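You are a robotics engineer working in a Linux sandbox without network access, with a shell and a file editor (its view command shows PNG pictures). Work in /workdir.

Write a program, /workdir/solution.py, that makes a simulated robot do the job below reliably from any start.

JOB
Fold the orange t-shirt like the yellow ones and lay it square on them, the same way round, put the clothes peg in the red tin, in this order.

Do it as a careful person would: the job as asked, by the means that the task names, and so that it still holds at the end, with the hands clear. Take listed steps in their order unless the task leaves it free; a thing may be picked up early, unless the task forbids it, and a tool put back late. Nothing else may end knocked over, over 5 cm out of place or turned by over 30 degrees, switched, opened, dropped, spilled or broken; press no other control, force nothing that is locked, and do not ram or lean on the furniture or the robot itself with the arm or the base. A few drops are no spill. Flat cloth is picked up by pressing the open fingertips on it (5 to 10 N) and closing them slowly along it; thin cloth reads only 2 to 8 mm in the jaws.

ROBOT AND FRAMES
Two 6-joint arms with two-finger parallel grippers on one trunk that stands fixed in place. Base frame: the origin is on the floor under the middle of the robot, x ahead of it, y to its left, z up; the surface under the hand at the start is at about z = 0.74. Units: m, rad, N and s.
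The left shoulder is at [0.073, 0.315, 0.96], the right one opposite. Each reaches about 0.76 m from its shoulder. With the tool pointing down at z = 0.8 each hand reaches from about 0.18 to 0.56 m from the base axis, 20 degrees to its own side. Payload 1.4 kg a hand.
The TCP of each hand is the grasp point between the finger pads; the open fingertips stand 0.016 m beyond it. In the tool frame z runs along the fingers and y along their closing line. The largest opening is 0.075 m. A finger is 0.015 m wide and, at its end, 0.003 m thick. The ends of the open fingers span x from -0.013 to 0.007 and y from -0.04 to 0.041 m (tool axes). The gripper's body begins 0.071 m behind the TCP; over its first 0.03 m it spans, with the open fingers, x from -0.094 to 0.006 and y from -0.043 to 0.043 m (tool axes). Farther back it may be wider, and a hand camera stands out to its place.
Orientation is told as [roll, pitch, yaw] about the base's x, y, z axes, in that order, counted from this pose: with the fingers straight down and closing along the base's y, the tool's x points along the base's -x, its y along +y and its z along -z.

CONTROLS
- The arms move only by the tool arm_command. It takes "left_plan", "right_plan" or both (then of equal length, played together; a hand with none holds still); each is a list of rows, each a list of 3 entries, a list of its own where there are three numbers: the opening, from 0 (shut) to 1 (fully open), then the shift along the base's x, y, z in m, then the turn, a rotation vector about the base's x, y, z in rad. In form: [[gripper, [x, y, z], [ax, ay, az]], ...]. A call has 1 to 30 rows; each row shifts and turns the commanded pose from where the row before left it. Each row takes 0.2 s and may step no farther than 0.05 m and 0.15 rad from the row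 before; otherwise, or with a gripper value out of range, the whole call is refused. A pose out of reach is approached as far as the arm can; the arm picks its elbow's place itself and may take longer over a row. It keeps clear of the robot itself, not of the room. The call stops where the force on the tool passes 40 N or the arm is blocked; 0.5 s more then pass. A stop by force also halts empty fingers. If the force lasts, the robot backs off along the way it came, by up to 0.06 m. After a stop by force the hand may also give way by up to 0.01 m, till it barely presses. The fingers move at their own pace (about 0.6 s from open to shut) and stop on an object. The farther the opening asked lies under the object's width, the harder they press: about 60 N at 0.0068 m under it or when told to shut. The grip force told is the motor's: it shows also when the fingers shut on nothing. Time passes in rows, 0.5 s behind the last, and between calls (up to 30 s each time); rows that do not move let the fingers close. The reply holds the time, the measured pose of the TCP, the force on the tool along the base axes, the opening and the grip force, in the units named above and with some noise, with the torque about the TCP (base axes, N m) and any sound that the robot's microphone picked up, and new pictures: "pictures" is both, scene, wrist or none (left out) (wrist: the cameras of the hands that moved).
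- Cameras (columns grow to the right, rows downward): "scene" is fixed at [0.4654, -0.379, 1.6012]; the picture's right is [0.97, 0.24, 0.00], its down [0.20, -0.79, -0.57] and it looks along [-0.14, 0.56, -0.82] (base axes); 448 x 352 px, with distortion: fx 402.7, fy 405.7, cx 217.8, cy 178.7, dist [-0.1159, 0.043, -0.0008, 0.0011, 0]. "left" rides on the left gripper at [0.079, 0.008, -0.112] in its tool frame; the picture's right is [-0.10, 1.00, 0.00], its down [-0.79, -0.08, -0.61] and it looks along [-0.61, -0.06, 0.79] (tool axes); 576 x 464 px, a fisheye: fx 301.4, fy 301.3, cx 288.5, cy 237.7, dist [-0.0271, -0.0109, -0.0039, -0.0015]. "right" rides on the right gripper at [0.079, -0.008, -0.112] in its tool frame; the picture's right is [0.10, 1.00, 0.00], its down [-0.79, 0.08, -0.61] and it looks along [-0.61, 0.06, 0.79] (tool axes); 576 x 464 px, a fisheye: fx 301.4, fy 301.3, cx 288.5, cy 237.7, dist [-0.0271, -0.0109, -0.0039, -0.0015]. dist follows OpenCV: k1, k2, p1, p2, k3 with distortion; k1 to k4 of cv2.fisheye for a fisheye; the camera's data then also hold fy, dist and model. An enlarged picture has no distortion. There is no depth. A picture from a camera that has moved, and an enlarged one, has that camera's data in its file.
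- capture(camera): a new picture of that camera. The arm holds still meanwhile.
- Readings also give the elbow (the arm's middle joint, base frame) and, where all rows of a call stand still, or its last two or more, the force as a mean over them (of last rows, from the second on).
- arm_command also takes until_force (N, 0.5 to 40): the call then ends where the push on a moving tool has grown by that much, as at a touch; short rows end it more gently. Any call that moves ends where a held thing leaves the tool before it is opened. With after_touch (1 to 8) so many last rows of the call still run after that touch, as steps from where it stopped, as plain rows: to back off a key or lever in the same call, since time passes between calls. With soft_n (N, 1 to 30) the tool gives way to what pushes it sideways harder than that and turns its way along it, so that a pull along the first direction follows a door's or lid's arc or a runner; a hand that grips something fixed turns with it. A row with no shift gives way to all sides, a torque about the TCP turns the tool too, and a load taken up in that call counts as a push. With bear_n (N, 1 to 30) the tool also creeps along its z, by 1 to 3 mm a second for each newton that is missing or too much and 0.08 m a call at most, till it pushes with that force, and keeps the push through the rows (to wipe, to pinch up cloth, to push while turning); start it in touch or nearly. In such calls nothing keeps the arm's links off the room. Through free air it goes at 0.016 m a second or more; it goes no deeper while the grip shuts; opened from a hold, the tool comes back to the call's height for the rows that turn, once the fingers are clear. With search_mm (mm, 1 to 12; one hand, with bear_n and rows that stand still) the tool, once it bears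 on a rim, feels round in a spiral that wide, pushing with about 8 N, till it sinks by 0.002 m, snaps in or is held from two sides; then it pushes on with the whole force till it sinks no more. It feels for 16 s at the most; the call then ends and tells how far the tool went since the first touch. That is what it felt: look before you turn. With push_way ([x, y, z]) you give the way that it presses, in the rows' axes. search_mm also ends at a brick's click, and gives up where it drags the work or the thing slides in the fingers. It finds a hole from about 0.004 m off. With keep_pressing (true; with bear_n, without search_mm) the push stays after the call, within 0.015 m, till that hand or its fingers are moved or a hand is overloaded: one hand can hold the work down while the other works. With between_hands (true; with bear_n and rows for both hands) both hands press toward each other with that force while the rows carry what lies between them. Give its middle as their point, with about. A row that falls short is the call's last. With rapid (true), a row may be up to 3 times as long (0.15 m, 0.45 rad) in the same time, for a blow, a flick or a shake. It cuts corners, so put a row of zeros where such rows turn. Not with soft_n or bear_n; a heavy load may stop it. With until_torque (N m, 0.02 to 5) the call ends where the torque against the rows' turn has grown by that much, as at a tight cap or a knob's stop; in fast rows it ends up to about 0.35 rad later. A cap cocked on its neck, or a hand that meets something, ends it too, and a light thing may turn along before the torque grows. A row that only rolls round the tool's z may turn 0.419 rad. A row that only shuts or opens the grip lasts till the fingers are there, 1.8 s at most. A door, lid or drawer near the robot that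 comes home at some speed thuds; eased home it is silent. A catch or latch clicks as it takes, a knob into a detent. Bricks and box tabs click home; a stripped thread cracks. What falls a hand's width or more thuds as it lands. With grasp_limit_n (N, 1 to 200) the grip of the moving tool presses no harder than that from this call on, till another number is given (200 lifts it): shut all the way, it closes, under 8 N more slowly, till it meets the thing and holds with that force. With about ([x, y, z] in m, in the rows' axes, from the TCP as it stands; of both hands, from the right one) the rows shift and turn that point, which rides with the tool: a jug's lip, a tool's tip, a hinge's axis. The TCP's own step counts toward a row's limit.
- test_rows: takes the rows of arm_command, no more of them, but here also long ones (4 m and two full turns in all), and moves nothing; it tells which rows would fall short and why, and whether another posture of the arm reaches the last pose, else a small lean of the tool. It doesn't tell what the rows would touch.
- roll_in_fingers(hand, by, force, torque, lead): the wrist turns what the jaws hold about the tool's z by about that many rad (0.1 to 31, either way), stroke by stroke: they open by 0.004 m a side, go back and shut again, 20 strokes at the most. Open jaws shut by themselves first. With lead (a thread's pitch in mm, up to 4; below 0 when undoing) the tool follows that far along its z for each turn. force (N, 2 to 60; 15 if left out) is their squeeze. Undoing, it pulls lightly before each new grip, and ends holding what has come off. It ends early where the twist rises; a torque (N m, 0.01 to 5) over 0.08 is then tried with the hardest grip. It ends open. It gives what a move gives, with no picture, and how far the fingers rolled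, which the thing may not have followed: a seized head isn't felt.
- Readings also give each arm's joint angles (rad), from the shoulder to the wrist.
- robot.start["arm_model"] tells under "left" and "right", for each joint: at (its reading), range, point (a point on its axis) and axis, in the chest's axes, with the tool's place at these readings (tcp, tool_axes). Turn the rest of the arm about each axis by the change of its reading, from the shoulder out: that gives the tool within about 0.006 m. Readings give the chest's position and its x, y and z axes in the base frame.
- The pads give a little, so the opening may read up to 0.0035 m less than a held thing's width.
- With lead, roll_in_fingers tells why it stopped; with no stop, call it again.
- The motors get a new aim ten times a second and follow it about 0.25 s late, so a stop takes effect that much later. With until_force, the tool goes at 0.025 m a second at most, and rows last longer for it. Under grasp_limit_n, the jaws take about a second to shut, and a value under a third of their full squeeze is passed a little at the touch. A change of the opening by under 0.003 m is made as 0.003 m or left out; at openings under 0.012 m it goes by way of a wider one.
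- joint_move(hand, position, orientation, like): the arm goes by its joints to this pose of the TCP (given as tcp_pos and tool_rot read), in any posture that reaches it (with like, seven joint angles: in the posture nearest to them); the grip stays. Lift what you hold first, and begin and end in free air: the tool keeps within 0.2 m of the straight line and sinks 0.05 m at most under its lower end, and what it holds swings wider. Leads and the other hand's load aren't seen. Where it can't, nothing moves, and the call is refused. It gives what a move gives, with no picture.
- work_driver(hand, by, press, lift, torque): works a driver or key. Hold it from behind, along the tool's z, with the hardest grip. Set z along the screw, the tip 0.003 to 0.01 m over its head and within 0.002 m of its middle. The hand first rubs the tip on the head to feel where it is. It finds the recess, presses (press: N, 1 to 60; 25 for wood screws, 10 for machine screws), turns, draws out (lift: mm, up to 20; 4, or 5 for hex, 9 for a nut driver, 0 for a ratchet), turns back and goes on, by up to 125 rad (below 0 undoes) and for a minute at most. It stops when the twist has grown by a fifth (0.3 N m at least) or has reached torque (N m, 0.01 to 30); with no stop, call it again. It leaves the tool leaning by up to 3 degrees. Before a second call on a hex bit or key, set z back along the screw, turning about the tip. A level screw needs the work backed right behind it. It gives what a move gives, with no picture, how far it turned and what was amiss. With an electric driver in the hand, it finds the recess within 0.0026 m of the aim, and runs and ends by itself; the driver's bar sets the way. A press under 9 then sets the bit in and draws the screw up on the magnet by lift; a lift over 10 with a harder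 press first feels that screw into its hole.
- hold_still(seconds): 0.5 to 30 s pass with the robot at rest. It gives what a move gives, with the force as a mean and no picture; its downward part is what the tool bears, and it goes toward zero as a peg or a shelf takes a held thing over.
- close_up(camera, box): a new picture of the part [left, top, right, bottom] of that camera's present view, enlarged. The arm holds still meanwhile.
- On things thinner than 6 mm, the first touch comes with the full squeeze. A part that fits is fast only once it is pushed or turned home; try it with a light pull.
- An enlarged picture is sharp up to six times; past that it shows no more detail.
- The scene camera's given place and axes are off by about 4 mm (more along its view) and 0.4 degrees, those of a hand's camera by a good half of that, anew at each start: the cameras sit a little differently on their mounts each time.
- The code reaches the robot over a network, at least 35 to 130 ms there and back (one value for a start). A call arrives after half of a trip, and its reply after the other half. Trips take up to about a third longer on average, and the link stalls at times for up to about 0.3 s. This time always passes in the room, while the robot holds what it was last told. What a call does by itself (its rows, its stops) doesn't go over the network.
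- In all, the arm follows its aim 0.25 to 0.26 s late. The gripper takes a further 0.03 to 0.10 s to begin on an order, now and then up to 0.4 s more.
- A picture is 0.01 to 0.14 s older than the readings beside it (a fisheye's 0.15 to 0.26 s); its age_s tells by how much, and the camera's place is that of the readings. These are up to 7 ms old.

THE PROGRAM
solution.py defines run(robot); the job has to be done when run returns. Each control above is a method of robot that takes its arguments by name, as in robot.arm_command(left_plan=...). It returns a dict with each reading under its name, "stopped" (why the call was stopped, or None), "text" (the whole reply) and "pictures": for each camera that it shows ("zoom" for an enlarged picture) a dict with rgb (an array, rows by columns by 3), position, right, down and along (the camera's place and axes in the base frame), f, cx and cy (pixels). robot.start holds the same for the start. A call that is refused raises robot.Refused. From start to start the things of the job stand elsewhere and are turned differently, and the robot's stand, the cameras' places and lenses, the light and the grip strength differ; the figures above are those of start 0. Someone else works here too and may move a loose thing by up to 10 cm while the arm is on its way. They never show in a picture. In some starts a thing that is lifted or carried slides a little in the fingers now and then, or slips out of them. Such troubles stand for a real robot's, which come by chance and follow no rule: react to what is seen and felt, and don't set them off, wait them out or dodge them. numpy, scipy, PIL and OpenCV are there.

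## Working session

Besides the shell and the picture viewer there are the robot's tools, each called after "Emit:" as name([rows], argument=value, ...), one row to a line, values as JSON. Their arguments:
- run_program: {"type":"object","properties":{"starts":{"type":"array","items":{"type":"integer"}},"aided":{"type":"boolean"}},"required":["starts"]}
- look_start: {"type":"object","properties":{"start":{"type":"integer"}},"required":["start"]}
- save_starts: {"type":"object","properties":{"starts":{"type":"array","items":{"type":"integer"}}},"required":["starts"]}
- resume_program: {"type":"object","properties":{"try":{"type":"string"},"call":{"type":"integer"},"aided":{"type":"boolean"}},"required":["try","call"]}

Start 0 reads:
time: 0.0
left_tcp_pos: [0.2673, 0.583, 0.9521]
left_tool_rot: [0.028, 0.0, 0.019]
left_wrist_force: [-0.1, -0.8, 0.1]
left_ft_torque: [0.01, 0.02, -0.03]
left_width: 0.075
left_finger_force: 0.1
left_joint angles: [-0.838, 0.398, 0.0, 1.457, 1.267, 1.59, -0.819]
left_elbow: [0.1421, 0.391, 1.2031]
right_tcp_pos: [0.2705, -0.0433, 0.9508]
right_tool_rot: [0.002, -0.021, 0.019]
right_wrist_force: [-0.5, 0.7, 0.3]
right_ft_torque: [-0.05, -0.01, 0.0]
right_width: 0.075
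right_finger_force: 0.2
right_joint angles: [0.798, 0.335, 0.0, 1.543, 1.246, 1.585, 0.778]
right_elbow: [0.1349, -0.2231, 1.2091]
chest position: [-0.0001, 0.0001, 0.96]
chest axes: [[1.0, 0.0, 0.0], [0.0, 1.0, 0.0], [0.0, 0.0, 1.0]]
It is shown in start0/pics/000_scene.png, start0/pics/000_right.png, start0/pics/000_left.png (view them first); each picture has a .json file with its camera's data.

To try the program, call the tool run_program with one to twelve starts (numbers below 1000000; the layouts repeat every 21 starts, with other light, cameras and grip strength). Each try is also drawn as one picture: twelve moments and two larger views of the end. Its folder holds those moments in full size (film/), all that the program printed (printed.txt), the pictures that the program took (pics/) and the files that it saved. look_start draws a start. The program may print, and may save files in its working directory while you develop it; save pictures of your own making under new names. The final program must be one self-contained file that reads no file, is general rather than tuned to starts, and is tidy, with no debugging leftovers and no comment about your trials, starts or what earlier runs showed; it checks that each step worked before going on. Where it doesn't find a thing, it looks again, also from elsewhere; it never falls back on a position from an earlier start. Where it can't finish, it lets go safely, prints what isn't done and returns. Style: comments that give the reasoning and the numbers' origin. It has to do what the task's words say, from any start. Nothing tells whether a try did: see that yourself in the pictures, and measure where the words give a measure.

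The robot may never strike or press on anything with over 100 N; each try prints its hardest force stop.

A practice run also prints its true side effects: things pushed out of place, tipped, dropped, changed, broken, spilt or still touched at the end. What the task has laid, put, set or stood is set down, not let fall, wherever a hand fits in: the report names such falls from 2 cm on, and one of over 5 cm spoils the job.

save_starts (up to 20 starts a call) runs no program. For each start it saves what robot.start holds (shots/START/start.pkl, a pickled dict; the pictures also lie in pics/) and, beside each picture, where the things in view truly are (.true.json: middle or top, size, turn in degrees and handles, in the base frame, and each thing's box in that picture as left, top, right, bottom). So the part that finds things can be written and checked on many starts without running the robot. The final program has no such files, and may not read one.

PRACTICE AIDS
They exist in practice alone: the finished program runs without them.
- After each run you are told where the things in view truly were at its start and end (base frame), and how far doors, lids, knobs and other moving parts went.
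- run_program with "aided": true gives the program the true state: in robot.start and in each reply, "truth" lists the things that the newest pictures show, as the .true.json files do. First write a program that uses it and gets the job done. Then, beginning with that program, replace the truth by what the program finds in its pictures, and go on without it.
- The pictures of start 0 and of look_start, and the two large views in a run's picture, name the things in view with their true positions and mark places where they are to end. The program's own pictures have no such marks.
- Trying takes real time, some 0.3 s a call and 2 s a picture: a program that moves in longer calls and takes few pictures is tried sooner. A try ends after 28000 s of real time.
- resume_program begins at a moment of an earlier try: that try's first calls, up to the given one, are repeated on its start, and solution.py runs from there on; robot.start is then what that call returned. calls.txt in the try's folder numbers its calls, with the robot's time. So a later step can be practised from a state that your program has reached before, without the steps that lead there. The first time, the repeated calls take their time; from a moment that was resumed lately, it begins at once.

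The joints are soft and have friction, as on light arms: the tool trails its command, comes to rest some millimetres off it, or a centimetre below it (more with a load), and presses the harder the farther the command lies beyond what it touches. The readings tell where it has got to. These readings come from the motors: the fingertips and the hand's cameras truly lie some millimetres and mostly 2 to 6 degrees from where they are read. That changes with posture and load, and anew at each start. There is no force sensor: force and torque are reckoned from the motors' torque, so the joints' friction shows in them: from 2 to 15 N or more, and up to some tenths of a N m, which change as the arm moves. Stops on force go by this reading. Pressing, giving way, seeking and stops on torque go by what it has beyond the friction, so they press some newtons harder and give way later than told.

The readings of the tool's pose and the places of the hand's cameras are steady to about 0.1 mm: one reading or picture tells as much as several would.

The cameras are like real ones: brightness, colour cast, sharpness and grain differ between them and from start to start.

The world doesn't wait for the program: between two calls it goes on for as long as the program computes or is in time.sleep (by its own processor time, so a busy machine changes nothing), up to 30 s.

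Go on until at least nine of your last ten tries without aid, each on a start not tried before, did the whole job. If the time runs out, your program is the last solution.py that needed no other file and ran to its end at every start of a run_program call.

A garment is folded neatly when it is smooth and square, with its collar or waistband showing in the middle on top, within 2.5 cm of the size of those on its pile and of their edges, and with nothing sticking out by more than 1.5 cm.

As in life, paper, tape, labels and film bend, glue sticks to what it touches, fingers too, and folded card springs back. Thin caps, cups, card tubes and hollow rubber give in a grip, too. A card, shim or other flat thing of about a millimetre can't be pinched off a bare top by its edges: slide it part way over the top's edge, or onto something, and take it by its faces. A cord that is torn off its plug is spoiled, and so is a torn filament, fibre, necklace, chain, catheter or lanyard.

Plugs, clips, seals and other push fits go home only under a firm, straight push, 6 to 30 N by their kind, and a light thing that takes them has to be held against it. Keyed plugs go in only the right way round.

```bash
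cd /workdir; ls -laR . | head -50; cat start0/pics/*.json; nproc; free -g; python3 -c "import cv2,scipy,numpy,sys;print(cv2.__version__,scipy.__version__,numpy.__version__,sys.version)"; pip list 2>/dev/null
```

```text
.:
total 16
drwxr-xr-x  4 agent agent 4096 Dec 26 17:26 .
drwxr-xr-x 22 root  root  4096 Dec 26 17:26 ..
drwxr-xr-x  2 agent agent 4096 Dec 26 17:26 pics
drwxr-xr-x  3 agent agent 4096 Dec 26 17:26 start0

./pics:
total 8
drwxr-xr-x 2 agent agent 4096 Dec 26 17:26 .
drwxr-xr-x 4 agent agent 4096 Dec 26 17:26 ..

./start0:
total 12
drwxr-xr-x 3 agent agent 4096 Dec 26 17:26 .
drwxr-xr-x 4 agent agent 4096 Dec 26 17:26 ..
drwxr-xr-x 2 agent agent 4096 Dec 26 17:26 pics

./start0/pics:
total 952
drwxr-xr-x 2 agent agent   4096 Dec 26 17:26 .
drwxr-xr-x 3 agent agent   4096 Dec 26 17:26 ..
-rw-r--r-- 1 agent agent    276 Jan  1  1970 000_left.json
-rw-r--r-- 1 agent agent 331024 Jan  1  1970 000_left.png
-rw-r--r-- 1 agent agent    279 Jan  1  1970 000_right.json
-rw-r--r-- 1 agent agent 365841 Jan  1  1970 000_right.png
-rw-r--r-- 1 agent agent    274 Jan  1  1970 000_scene.json
-rw-r--r-- 1 agent agent 250105 Jan  1  1970 000_scene.png
{"position": [0.1871, 0.587, 1.0637], "right": [0.0796, 0.9964, 0.0268], "down": [0.7886, -0.0795, 0.6097], "along": [0.6097, -0.0274, -0.7921], "f": 301.4, "cx": 288.5, "cy": 237.7, "fy": 301.3, "dist": [-0.0271, -0.0109, -0.0039, -0.0015], "model": "fisheye", "age_s": 0.22}{"position": [0.1894, -0.0521, 1.0618], "right": [-0.1158, 0.9932, -0.0008], "down": [0.7724, 0.0905, 0.6286], "along": [0.6244, 0.0722, -0.7777], "f": 301.4, "cx": 288.5, "cy": 237.7, "fy": 301.3, "dist": [-0.0271, -0.0109, -0.0039, -0.0015], "model": "fisheye", "age_s": 0.168}{"position": [0.4654, -0.379, 1.6012], "right": [0.9696, 0.2446, 0.0], "down":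 [0.2005, -0.7947, -0.573], "along": [-0.1402, 0.5556, -0.8196], "f": 402.7, "cx": 217.8, "cy": 178.7, "fy": 405.7, "dist": [-0.1159, 0.043, -0.0008, 0.0011, 0], "model": "radial", "age_s": 0.041}2
               total        used        free      shared  buff/cache   available
Mem:               3           0           3           0           0           3
Swap:              0           0           0
4.12.0 1.16.1 2.3.5 3.13.15 (main, Aug  5 2026, 12:25:43) [GCC 15.3.0]
```

View /workdir/start0/pics/000_scene.png

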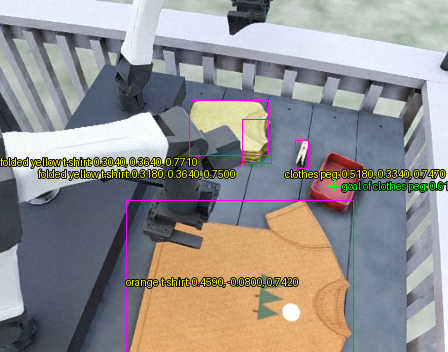

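View /workdir/start0/pics/000_right.png

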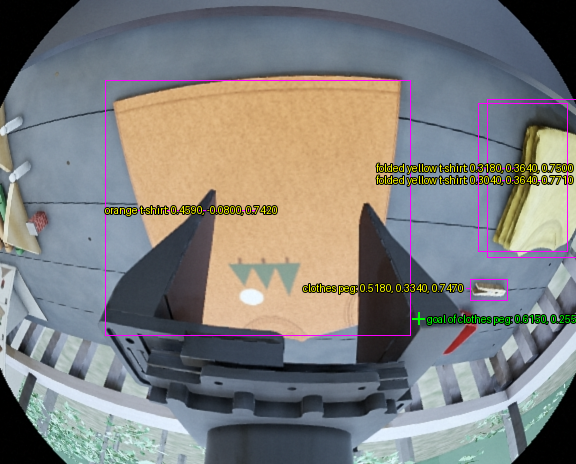

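View /workdir/start0/pics/000_left.png

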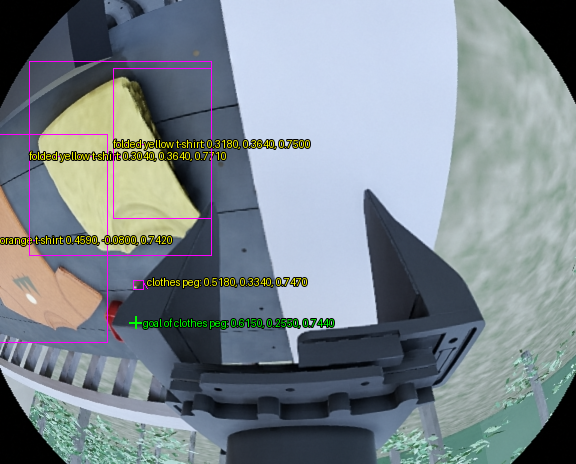

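Emit:
save_starts(starts=[0,1,2,3,4,5,6,7,8,9,10,11,12,13,14,15,16,17,18,19])

```text
shots/0: start.pkl, pics/000_scene.true.json, pics/000_right.true.json, pics/000_left.true.json
shots/1: start.pkl, pics/000_scene.true.json, pics/000_right.true.json, pics/000_left.true.json
shots/2: start.pkl, pics/000_scene.true.json, pics/000_right.true.json, pics/000_left.true.json
shots/3: start.pkl, pics/000_scene.true.json, pics/000_right.true.json, pics/000_left.true.json
shots/4: start.pkl, pics/000_scene.true.json, pics/000_right.true.json, pics/000_left.true.json
shots/5: start.pkl, pics/000_scene.true.json, pics/000_right.true.json, pics/000_left.true.json
shots/6: start.pkl, pics/000_scene.true.json, pics/000_right.true.json, pics/000_left.true.json
shots/7: start.pkl, pics/000_scene.true.json, pics/000_right.true.json, pics/000_left.true.json
shots/8: start.pkl, pics/000_scene.true.json, pics/000_right.true.json, pics/000_left.true.json
shots/9: start.pkl, pics/000_scene.true.json, pics/000_right.true.json, pics/000_left.true.json
shots/10: start.pkl, pics/000_scene.true.json, pics/000_right.true.json, pics/000_left.true.json
shots/11: start.pkl, pics/000_scene.true.json, pics/000_right.true.json, pics/000_left.true.json
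shots/12: start.pkl, pics/000_scene.true.json, pics/000_right.true.json, pics/000_left.true.json
shots/13: start.pkl, pics/000_scene.true.json, pics/000_right.true.json, pics/000_left.true.json
shots/14: start.pkl, pics/000_scene.true.json, pics/000_right.true.json, pics/000_left.true.json
shots/15: start.pkl, pics/000_scene.true.json, pics/000_right.true.json, pics/000_left.true.json
shots/16: start.pkl, pics/000_scene.true.json, pics/000_right.true.json, pics/000_left.true.json
shots/17: start.pkl, pics/000_scene.true.json, pics/000_right.true.json, pics/000_left.true.json
shots/18: start.pkl, pics/000_scene.true.json, pics/000_right.true.json, pics/000_left.true.json
shots/19: start.pkl, pics/000_scene.true.json, pics/000_right.true.json, pics/000_left.true.json
```

```bash
cd /workdir; ls -R shots/0; cat shots/0/pics/*.true.json; python3 -c "
import pickle,pprint,numpy as np
s=pickle.load(open('shots/0/start.pkl','rb'))
for k,v in s.items():
    if k=='pictures':
        for c,p in v.items(): print(c,{a:(b if a!='rgb' else b.shape) for a,b in p.items()})
    else: print(k); pprint.pprint(v,width=200)
"
```

```text
shots/0:
pics
start.pkl

shots/0/pics:
000_left.json
000_left.png
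000_left.true.json
000_right.json
000_right.png
000_right.true.json
000_scene.json
000_scene.png
000_scene.true.json
{"time_s": 0.0, "things": [{"name": "orange t-shirt", "centre": [0.459, -0.08, 0.742], "corners": [[0.547, 0.182, 0.743], [0.212, 0.061, 0.742], [0.246, -0.27, 0.742], [0.599, -0.319, 0.743]], "top_z": 0.749, "own_corners": [[0.212, 0.061, 0.742], [0.246, -0.27, 0.742], [0.599, -0.319, 0.743], [0.547, 0.182, 0.743]], "lies_open": 1.0, "neck": [0.661, -0.06, 0.742], "box": [-27, 134, 107, 342]}, {"name": "clothes peg", "centre": [0.518, 0.334, 0.747], "size": [0.084, 0.017, 0.015], "yaw": -96.0, "tilt": 0, "foot_top_z": [0.74, 0.755], "box": [133, 280, 143, 289]}, {"name": "peg tin", "top": [0.615, 0.255, 0.744], "size": [0.134, 0.094], "yaw": -107.0}, {"name": "folded yellow t-shirt", "centre": [0.304, 0.364, 0.771], "size": [0.189, 0.229, 0.021], "yaw": -80.0, "tilt": 0, "foot_top_z": [0.761, 0.782], "box": [29, 61, 211, 255]}, {"name": "folded yellow t-shirt", "centre": [0.318, 0.364, 0.75], "size": [0.189, 0.229, 0.021], "yaw": -83.0, "tilt": 0, "foot_top_z": [0.738, 0.762], "box": [113, 68, 211, 218]}]}{"time_s": 0.0, "things": [{"name": "orange t-shirt", "centre": [0.459, -0.08, 0.742], "corners": [[0.547, 0.182, 0.743], [0.212, 0.061, 0.742], [0.246, -0.27, 0.742], [0.599, -0.319, 0.743]], "top_z": 0.749, "own_corners": [[0.212, 0.061, 0.742], [0.246, -0.27, 0.742], [0.599, -0.319, 0.743], [0.547, 0.182, 0.743]], "lies_open": 1.0, "neck": [0.661, -0.06, 0.742], "box": [105, 80, 410, 335]}, {"name": "clothes peg", "centre": [0.518, 0.334, 0.747], "size": [0.084, 0.017, 0.015], "yaw": -96.0, "tilt": 0, "foot_top_z": [0.74, 0.755], "box": [470, 279, 507, 300]}, {"name": "peg tin", "top": [0.615, 0.255, 0.744], "size": [0.134, 0.094], "yaw": -107.0}, {"name":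 "folded yellow t-shirt", "centre": [0.304, 0.364, 0.771], "size": [0.189, 0.229, 0.021], "yaw": -80.0, "tilt": 0, "foot_top_z": [0.761, 0.782], "box": [487, 99, 601, 257]}, {"name": "folded yellow t-shirt", "centre": [0.318, 0.364, 0.75], "size": [0.189, 0.229, 0.021], "yaw": -83.0, "tilt": 0, "foot_top_z": [0.738, 0.762], "box": [478, 103, 567, 251]}]}{"time_s": 0.0, "things": [{"name": "orange t-shirt", "centre": [0.459, -0.08, 0.742], "corners": [[0.547, 0.182, 0.743], [0.212, 0.061, 0.742], [0.246, -0.27, 0.742], [0.599, -0.319, 0.743]], "top_z": 0.749, "own_corners": [[0.212, 0.061, 0.742], [0.246, -0.27, 0.742], [0.599, -0.319, 0.743], [0.547, 0.182, 0.743]], "lies_open": 1.0, "neck": [0.661, -0.06, 0.742], "box": [126, 200, 353, 365]}, {"name": "clothes peg", "centre": [0.518, 0.334, 0.747], "size": [0.084, 0.017, 0.015], "yaw": -96.0, "tilt": 0, "foot_top_z": [0.74, 0.755], "box": [295, 140, 308, 168]}, {"name": "peg tin", "top": [0.615, 0.255, 0.744], "size": [0.134, 0.094], "yaw": -107.0}, {"name": "folded yellow t-shirt", "centre": [0.304, 0.364, 0.771], "size": [0.189, 0.229, 0.021], "yaw": -80.0, "tilt": 0, "foot_top_z": [0.761, 0.782], "box": [189, 100, 268, 155]}, {"name": "folded yellow t-shirt", "centre": [0.318, 0.364, 0.75], "size": [0.189, 0.229, 0.021], "yaw": -83.0, "tilt": 0, "foot_top_z": [0.738, 0.762], "box": [242, 119, 271, 163]}]}stopped
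None
text
('time: 0.0\n'
 'left_tcp_pos: [0.2673, 0.583, 0.9521]\n'
 'left_tool_rot: [0.028, 0.0, 0.019]\n'
 'left_wrist_force: [-0.1, -0.8, 0.1]\n'
 'left_ft_torque: [0.01, 0.02, -0.03]\n'
 'left_width: 0.075\n'
 'left_finger_force: 0.1\n'
 'left_joint angles: [-0.838, 0.398, 0.0, 1.457, 1.267, 1.59, -0.819]\n'
 'left_elbow: [0.1421, 0.391, 1.2031]\n'
 'right_tcp_pos: [0.2705, -0.0433, 0.9508]\n'
 'right_tool_rot: [0.002, -0.021, 0.019]\n'
 'right_wrist_force: [-0.5, 0.7, 0.3]\n'
 'right_ft_torque: [-0.05, -0.01, 0.0]\n'
 'right_width: 0.075\n'
 'right_finger_force: 0.2\n'
 'right_joint angles: [0.798, 0.335, 0.0, 1.543, 1.246, 1.585, 0.778]\n'
 'right_elbow: [0.1349, -0.2231, 1.2091]\n'
 'chest position: [-0.0001, 0.0001, 0.96]\n'
 'chest axes: [[1.0, 0.0, 0.0], [0.0, 1.0, 0.0], [0.0, 0.0, 1.0]]')
time
0.0
left_tcp_pos
[0.2673, 0.583, 0.9521]
left_tool_rot
[0.028, 0.0, 0.019]
left_wrist_force
[-0.1, -0.8, 0.1]
left_ft_torque
[0.01, 0.02, -0.03]
left_width
0.075
left_finger_force
0.1
left_joint angles
[-0.838, 0.398, 0.0, 1.457, 1.267, 1.59, -0.819]
left_elbow
[0.1421, 0.391, 1.2031]
right_tcp_pos
[0.2705, -0.0433, 0.9508]
right_tool_rot
[0.002, -0.021, 0.019]
right_wrist_force
[-0.5, 0.7, 0.3]
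right_ft_torque
[-0.05, -0.01, 0.0]
right_width
0.075
right_finger_force
0.2
right_joint angles
[0.798, 0.335, 0.0, 1.543, 1.246, 1.585, 0.778]
right_elbow
[0.1349, -0.2231, 1.2091]
chest position
[-0.0001, 0.0001, 0.96]
chest axes
[[1.0, 0.0, 0.0], [0.0, 1.0, 0.0], [0.0, 0.0, 1.0]]
scene {'position': array([ 0.4654, -0.379 ,  1.6012]), 'right': array([0.9696, 0.2446, 0.    ]), 'down': array([ 0.2005, -0.7947, -0.573 ]), 'along': array([-0.1402,  0.5556, -0.8196]), 'f': 402.7, 'cx': 217.8, 'cy': 178.7, 'fy': 405.7, 'dist': array([-0.1159,  0.043 , -0.0008,  0.0011,  0.    ]), 'model': 'radial', 'age_s': 0.041, 'rgb': (352, 448, 3)}
right {'position': array([ 0.1894, -0.0521,  1.0618]), 'right': array([-1.158e-01,  9.932e-01, -8.000e-04]), 'down': array([0.7724, 0.0905, 0.6286]), 'along': array([ 0.6244,  0.0722, -0.7777]), 'f': 301.4, 'cx': 288.5, 'cy': 237.7, 'fy': 301.3, 'dist': array([-0.0271, -0.0109, -0.0039, -0.0015]), 'model': 'fisheye', 'age_s': 0.168, 'rgb': (464, 576, 3)}
left {'position': array([0.1871, 0.587 , 1.0637]), 'right': array([0.0796, 0.9964, 0.0268]), 'down': array([ 0.7886, -0.0795,  0.6097]), 'along': array([ 0.6097, -0.0274, -0.7921]), 'f': 301.4, 'cx': 288.5, 'cy': 237.7, 'fy': 301.3, 'dist': array([-0.0271, -0.0109, -0.0039, -0.0015]), 'model': 'fisheye', 'age_s': 0.22, 'rgb': (464, 576, 3)}
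arm_model
{'left': {'at': [-0.83776, 0.39794, 0.0, 1.45648, 1.26746, 1.58947, -0.81926],
          'axis': [[0.0, 0.0, -1.0], [-0.7432, 0.6691, 0.0], [0.0, 0.0, 0.0], [-0.7432, 0.6691, 0.0], [-0.7432, 0.6691, 0.0], [0.669, 0.743, 0.0197], [0.0007, -0.0271, 0.9996]],
          'point': [[0.06, 0.3, -0.0409], [0.0734, 0.3148, 0.0], [0.0734, 0.3148, 0.0], [0.1419, 0.3909, 0.2434], [0.3105, 0.5781, 0.2324], [0.3379, 0.6086, 0.1592], [0.3114, 0.5802, 0.1231]],
          'range': [[-2.58309, 3.01942], [-1.53589, 2.05949], [0.0, 0.0], [0.03491, 3.05433], [-1.53589, 1.53589], [0.03491, 3.10669], [-2.05949, 2.05949]],
          'slides': [False, False, False, False, False, False, False],
          'tcp': [0.2673, 0.5829, -0.0078],
          'tool_axes': [[-0.9998, -0.0187, 0.0002], [-0.0187, 0.9995, 0.0272], [-0.0007, 0.0271, -0.9996]]},
 'right': {'at': [0.79744, 0.3358, 0.0, 1.54357, 1.24686, 1.58424, 0.77789],
           'axis': [[0.0, 0.0, 1.0], [-0.7156, 0.6985, 0.0], [0.0, 0.0, 0.0], [-0.7156, 0.6985, 0.0], [-0.7156, 0.6985, 0.0], [-0.6984, -0.7155, -0.0153], [0.0204, 0.0015, -0.9998]],
           'point': [[0.06, -0.3, -0.0409], [0.074, -0.2857, 0.0], [0.074, -0.2857, 0.0], [0.1347, -0.2234, 0.2493], [0.3105, -0.0433, 0.232], [0.3389, -0.0143, 0.1586], [0.312, -0.0425, 0.1227]],
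           'range': [[-2.58309, 3.01942], [-1.53589, 2.05949], [0.0, 0.0], [0.03491, 3.05433], [-1.53589, 1.53589], [0.03491, 3.10669], [-2.05949, 2.05949]],
           'slides': [False, False, False, False, False, False, False],
           'tcp': [0.2707, -0.0432, -0.0091],
           'tool_axes': [[-0.9996, -0.0195, -0.0204], [-0.0196, 0.9998, 0.0011], [0.0204, 0.0015, -0.9998]]}}
```

Emit:
save_starts(starts=[20,21,22,42])

```text
shots/20: start.pkl, pics/000_scene.true.json, pics/000_right.true.json, pics/000_left.true.json
shots/21: start.pkl, pics/000_scene.true.json, pics/000_right.true.json, pics/000_left.true.json
shots/22: start.pkl, pics/000_scene.true.json, pics/000_right.true.json, pics/000_left.true.json
shots/42: start.pkl, pics/000_scene.true.json, pics/000_right.true.json, pics/000_left.true.json
```

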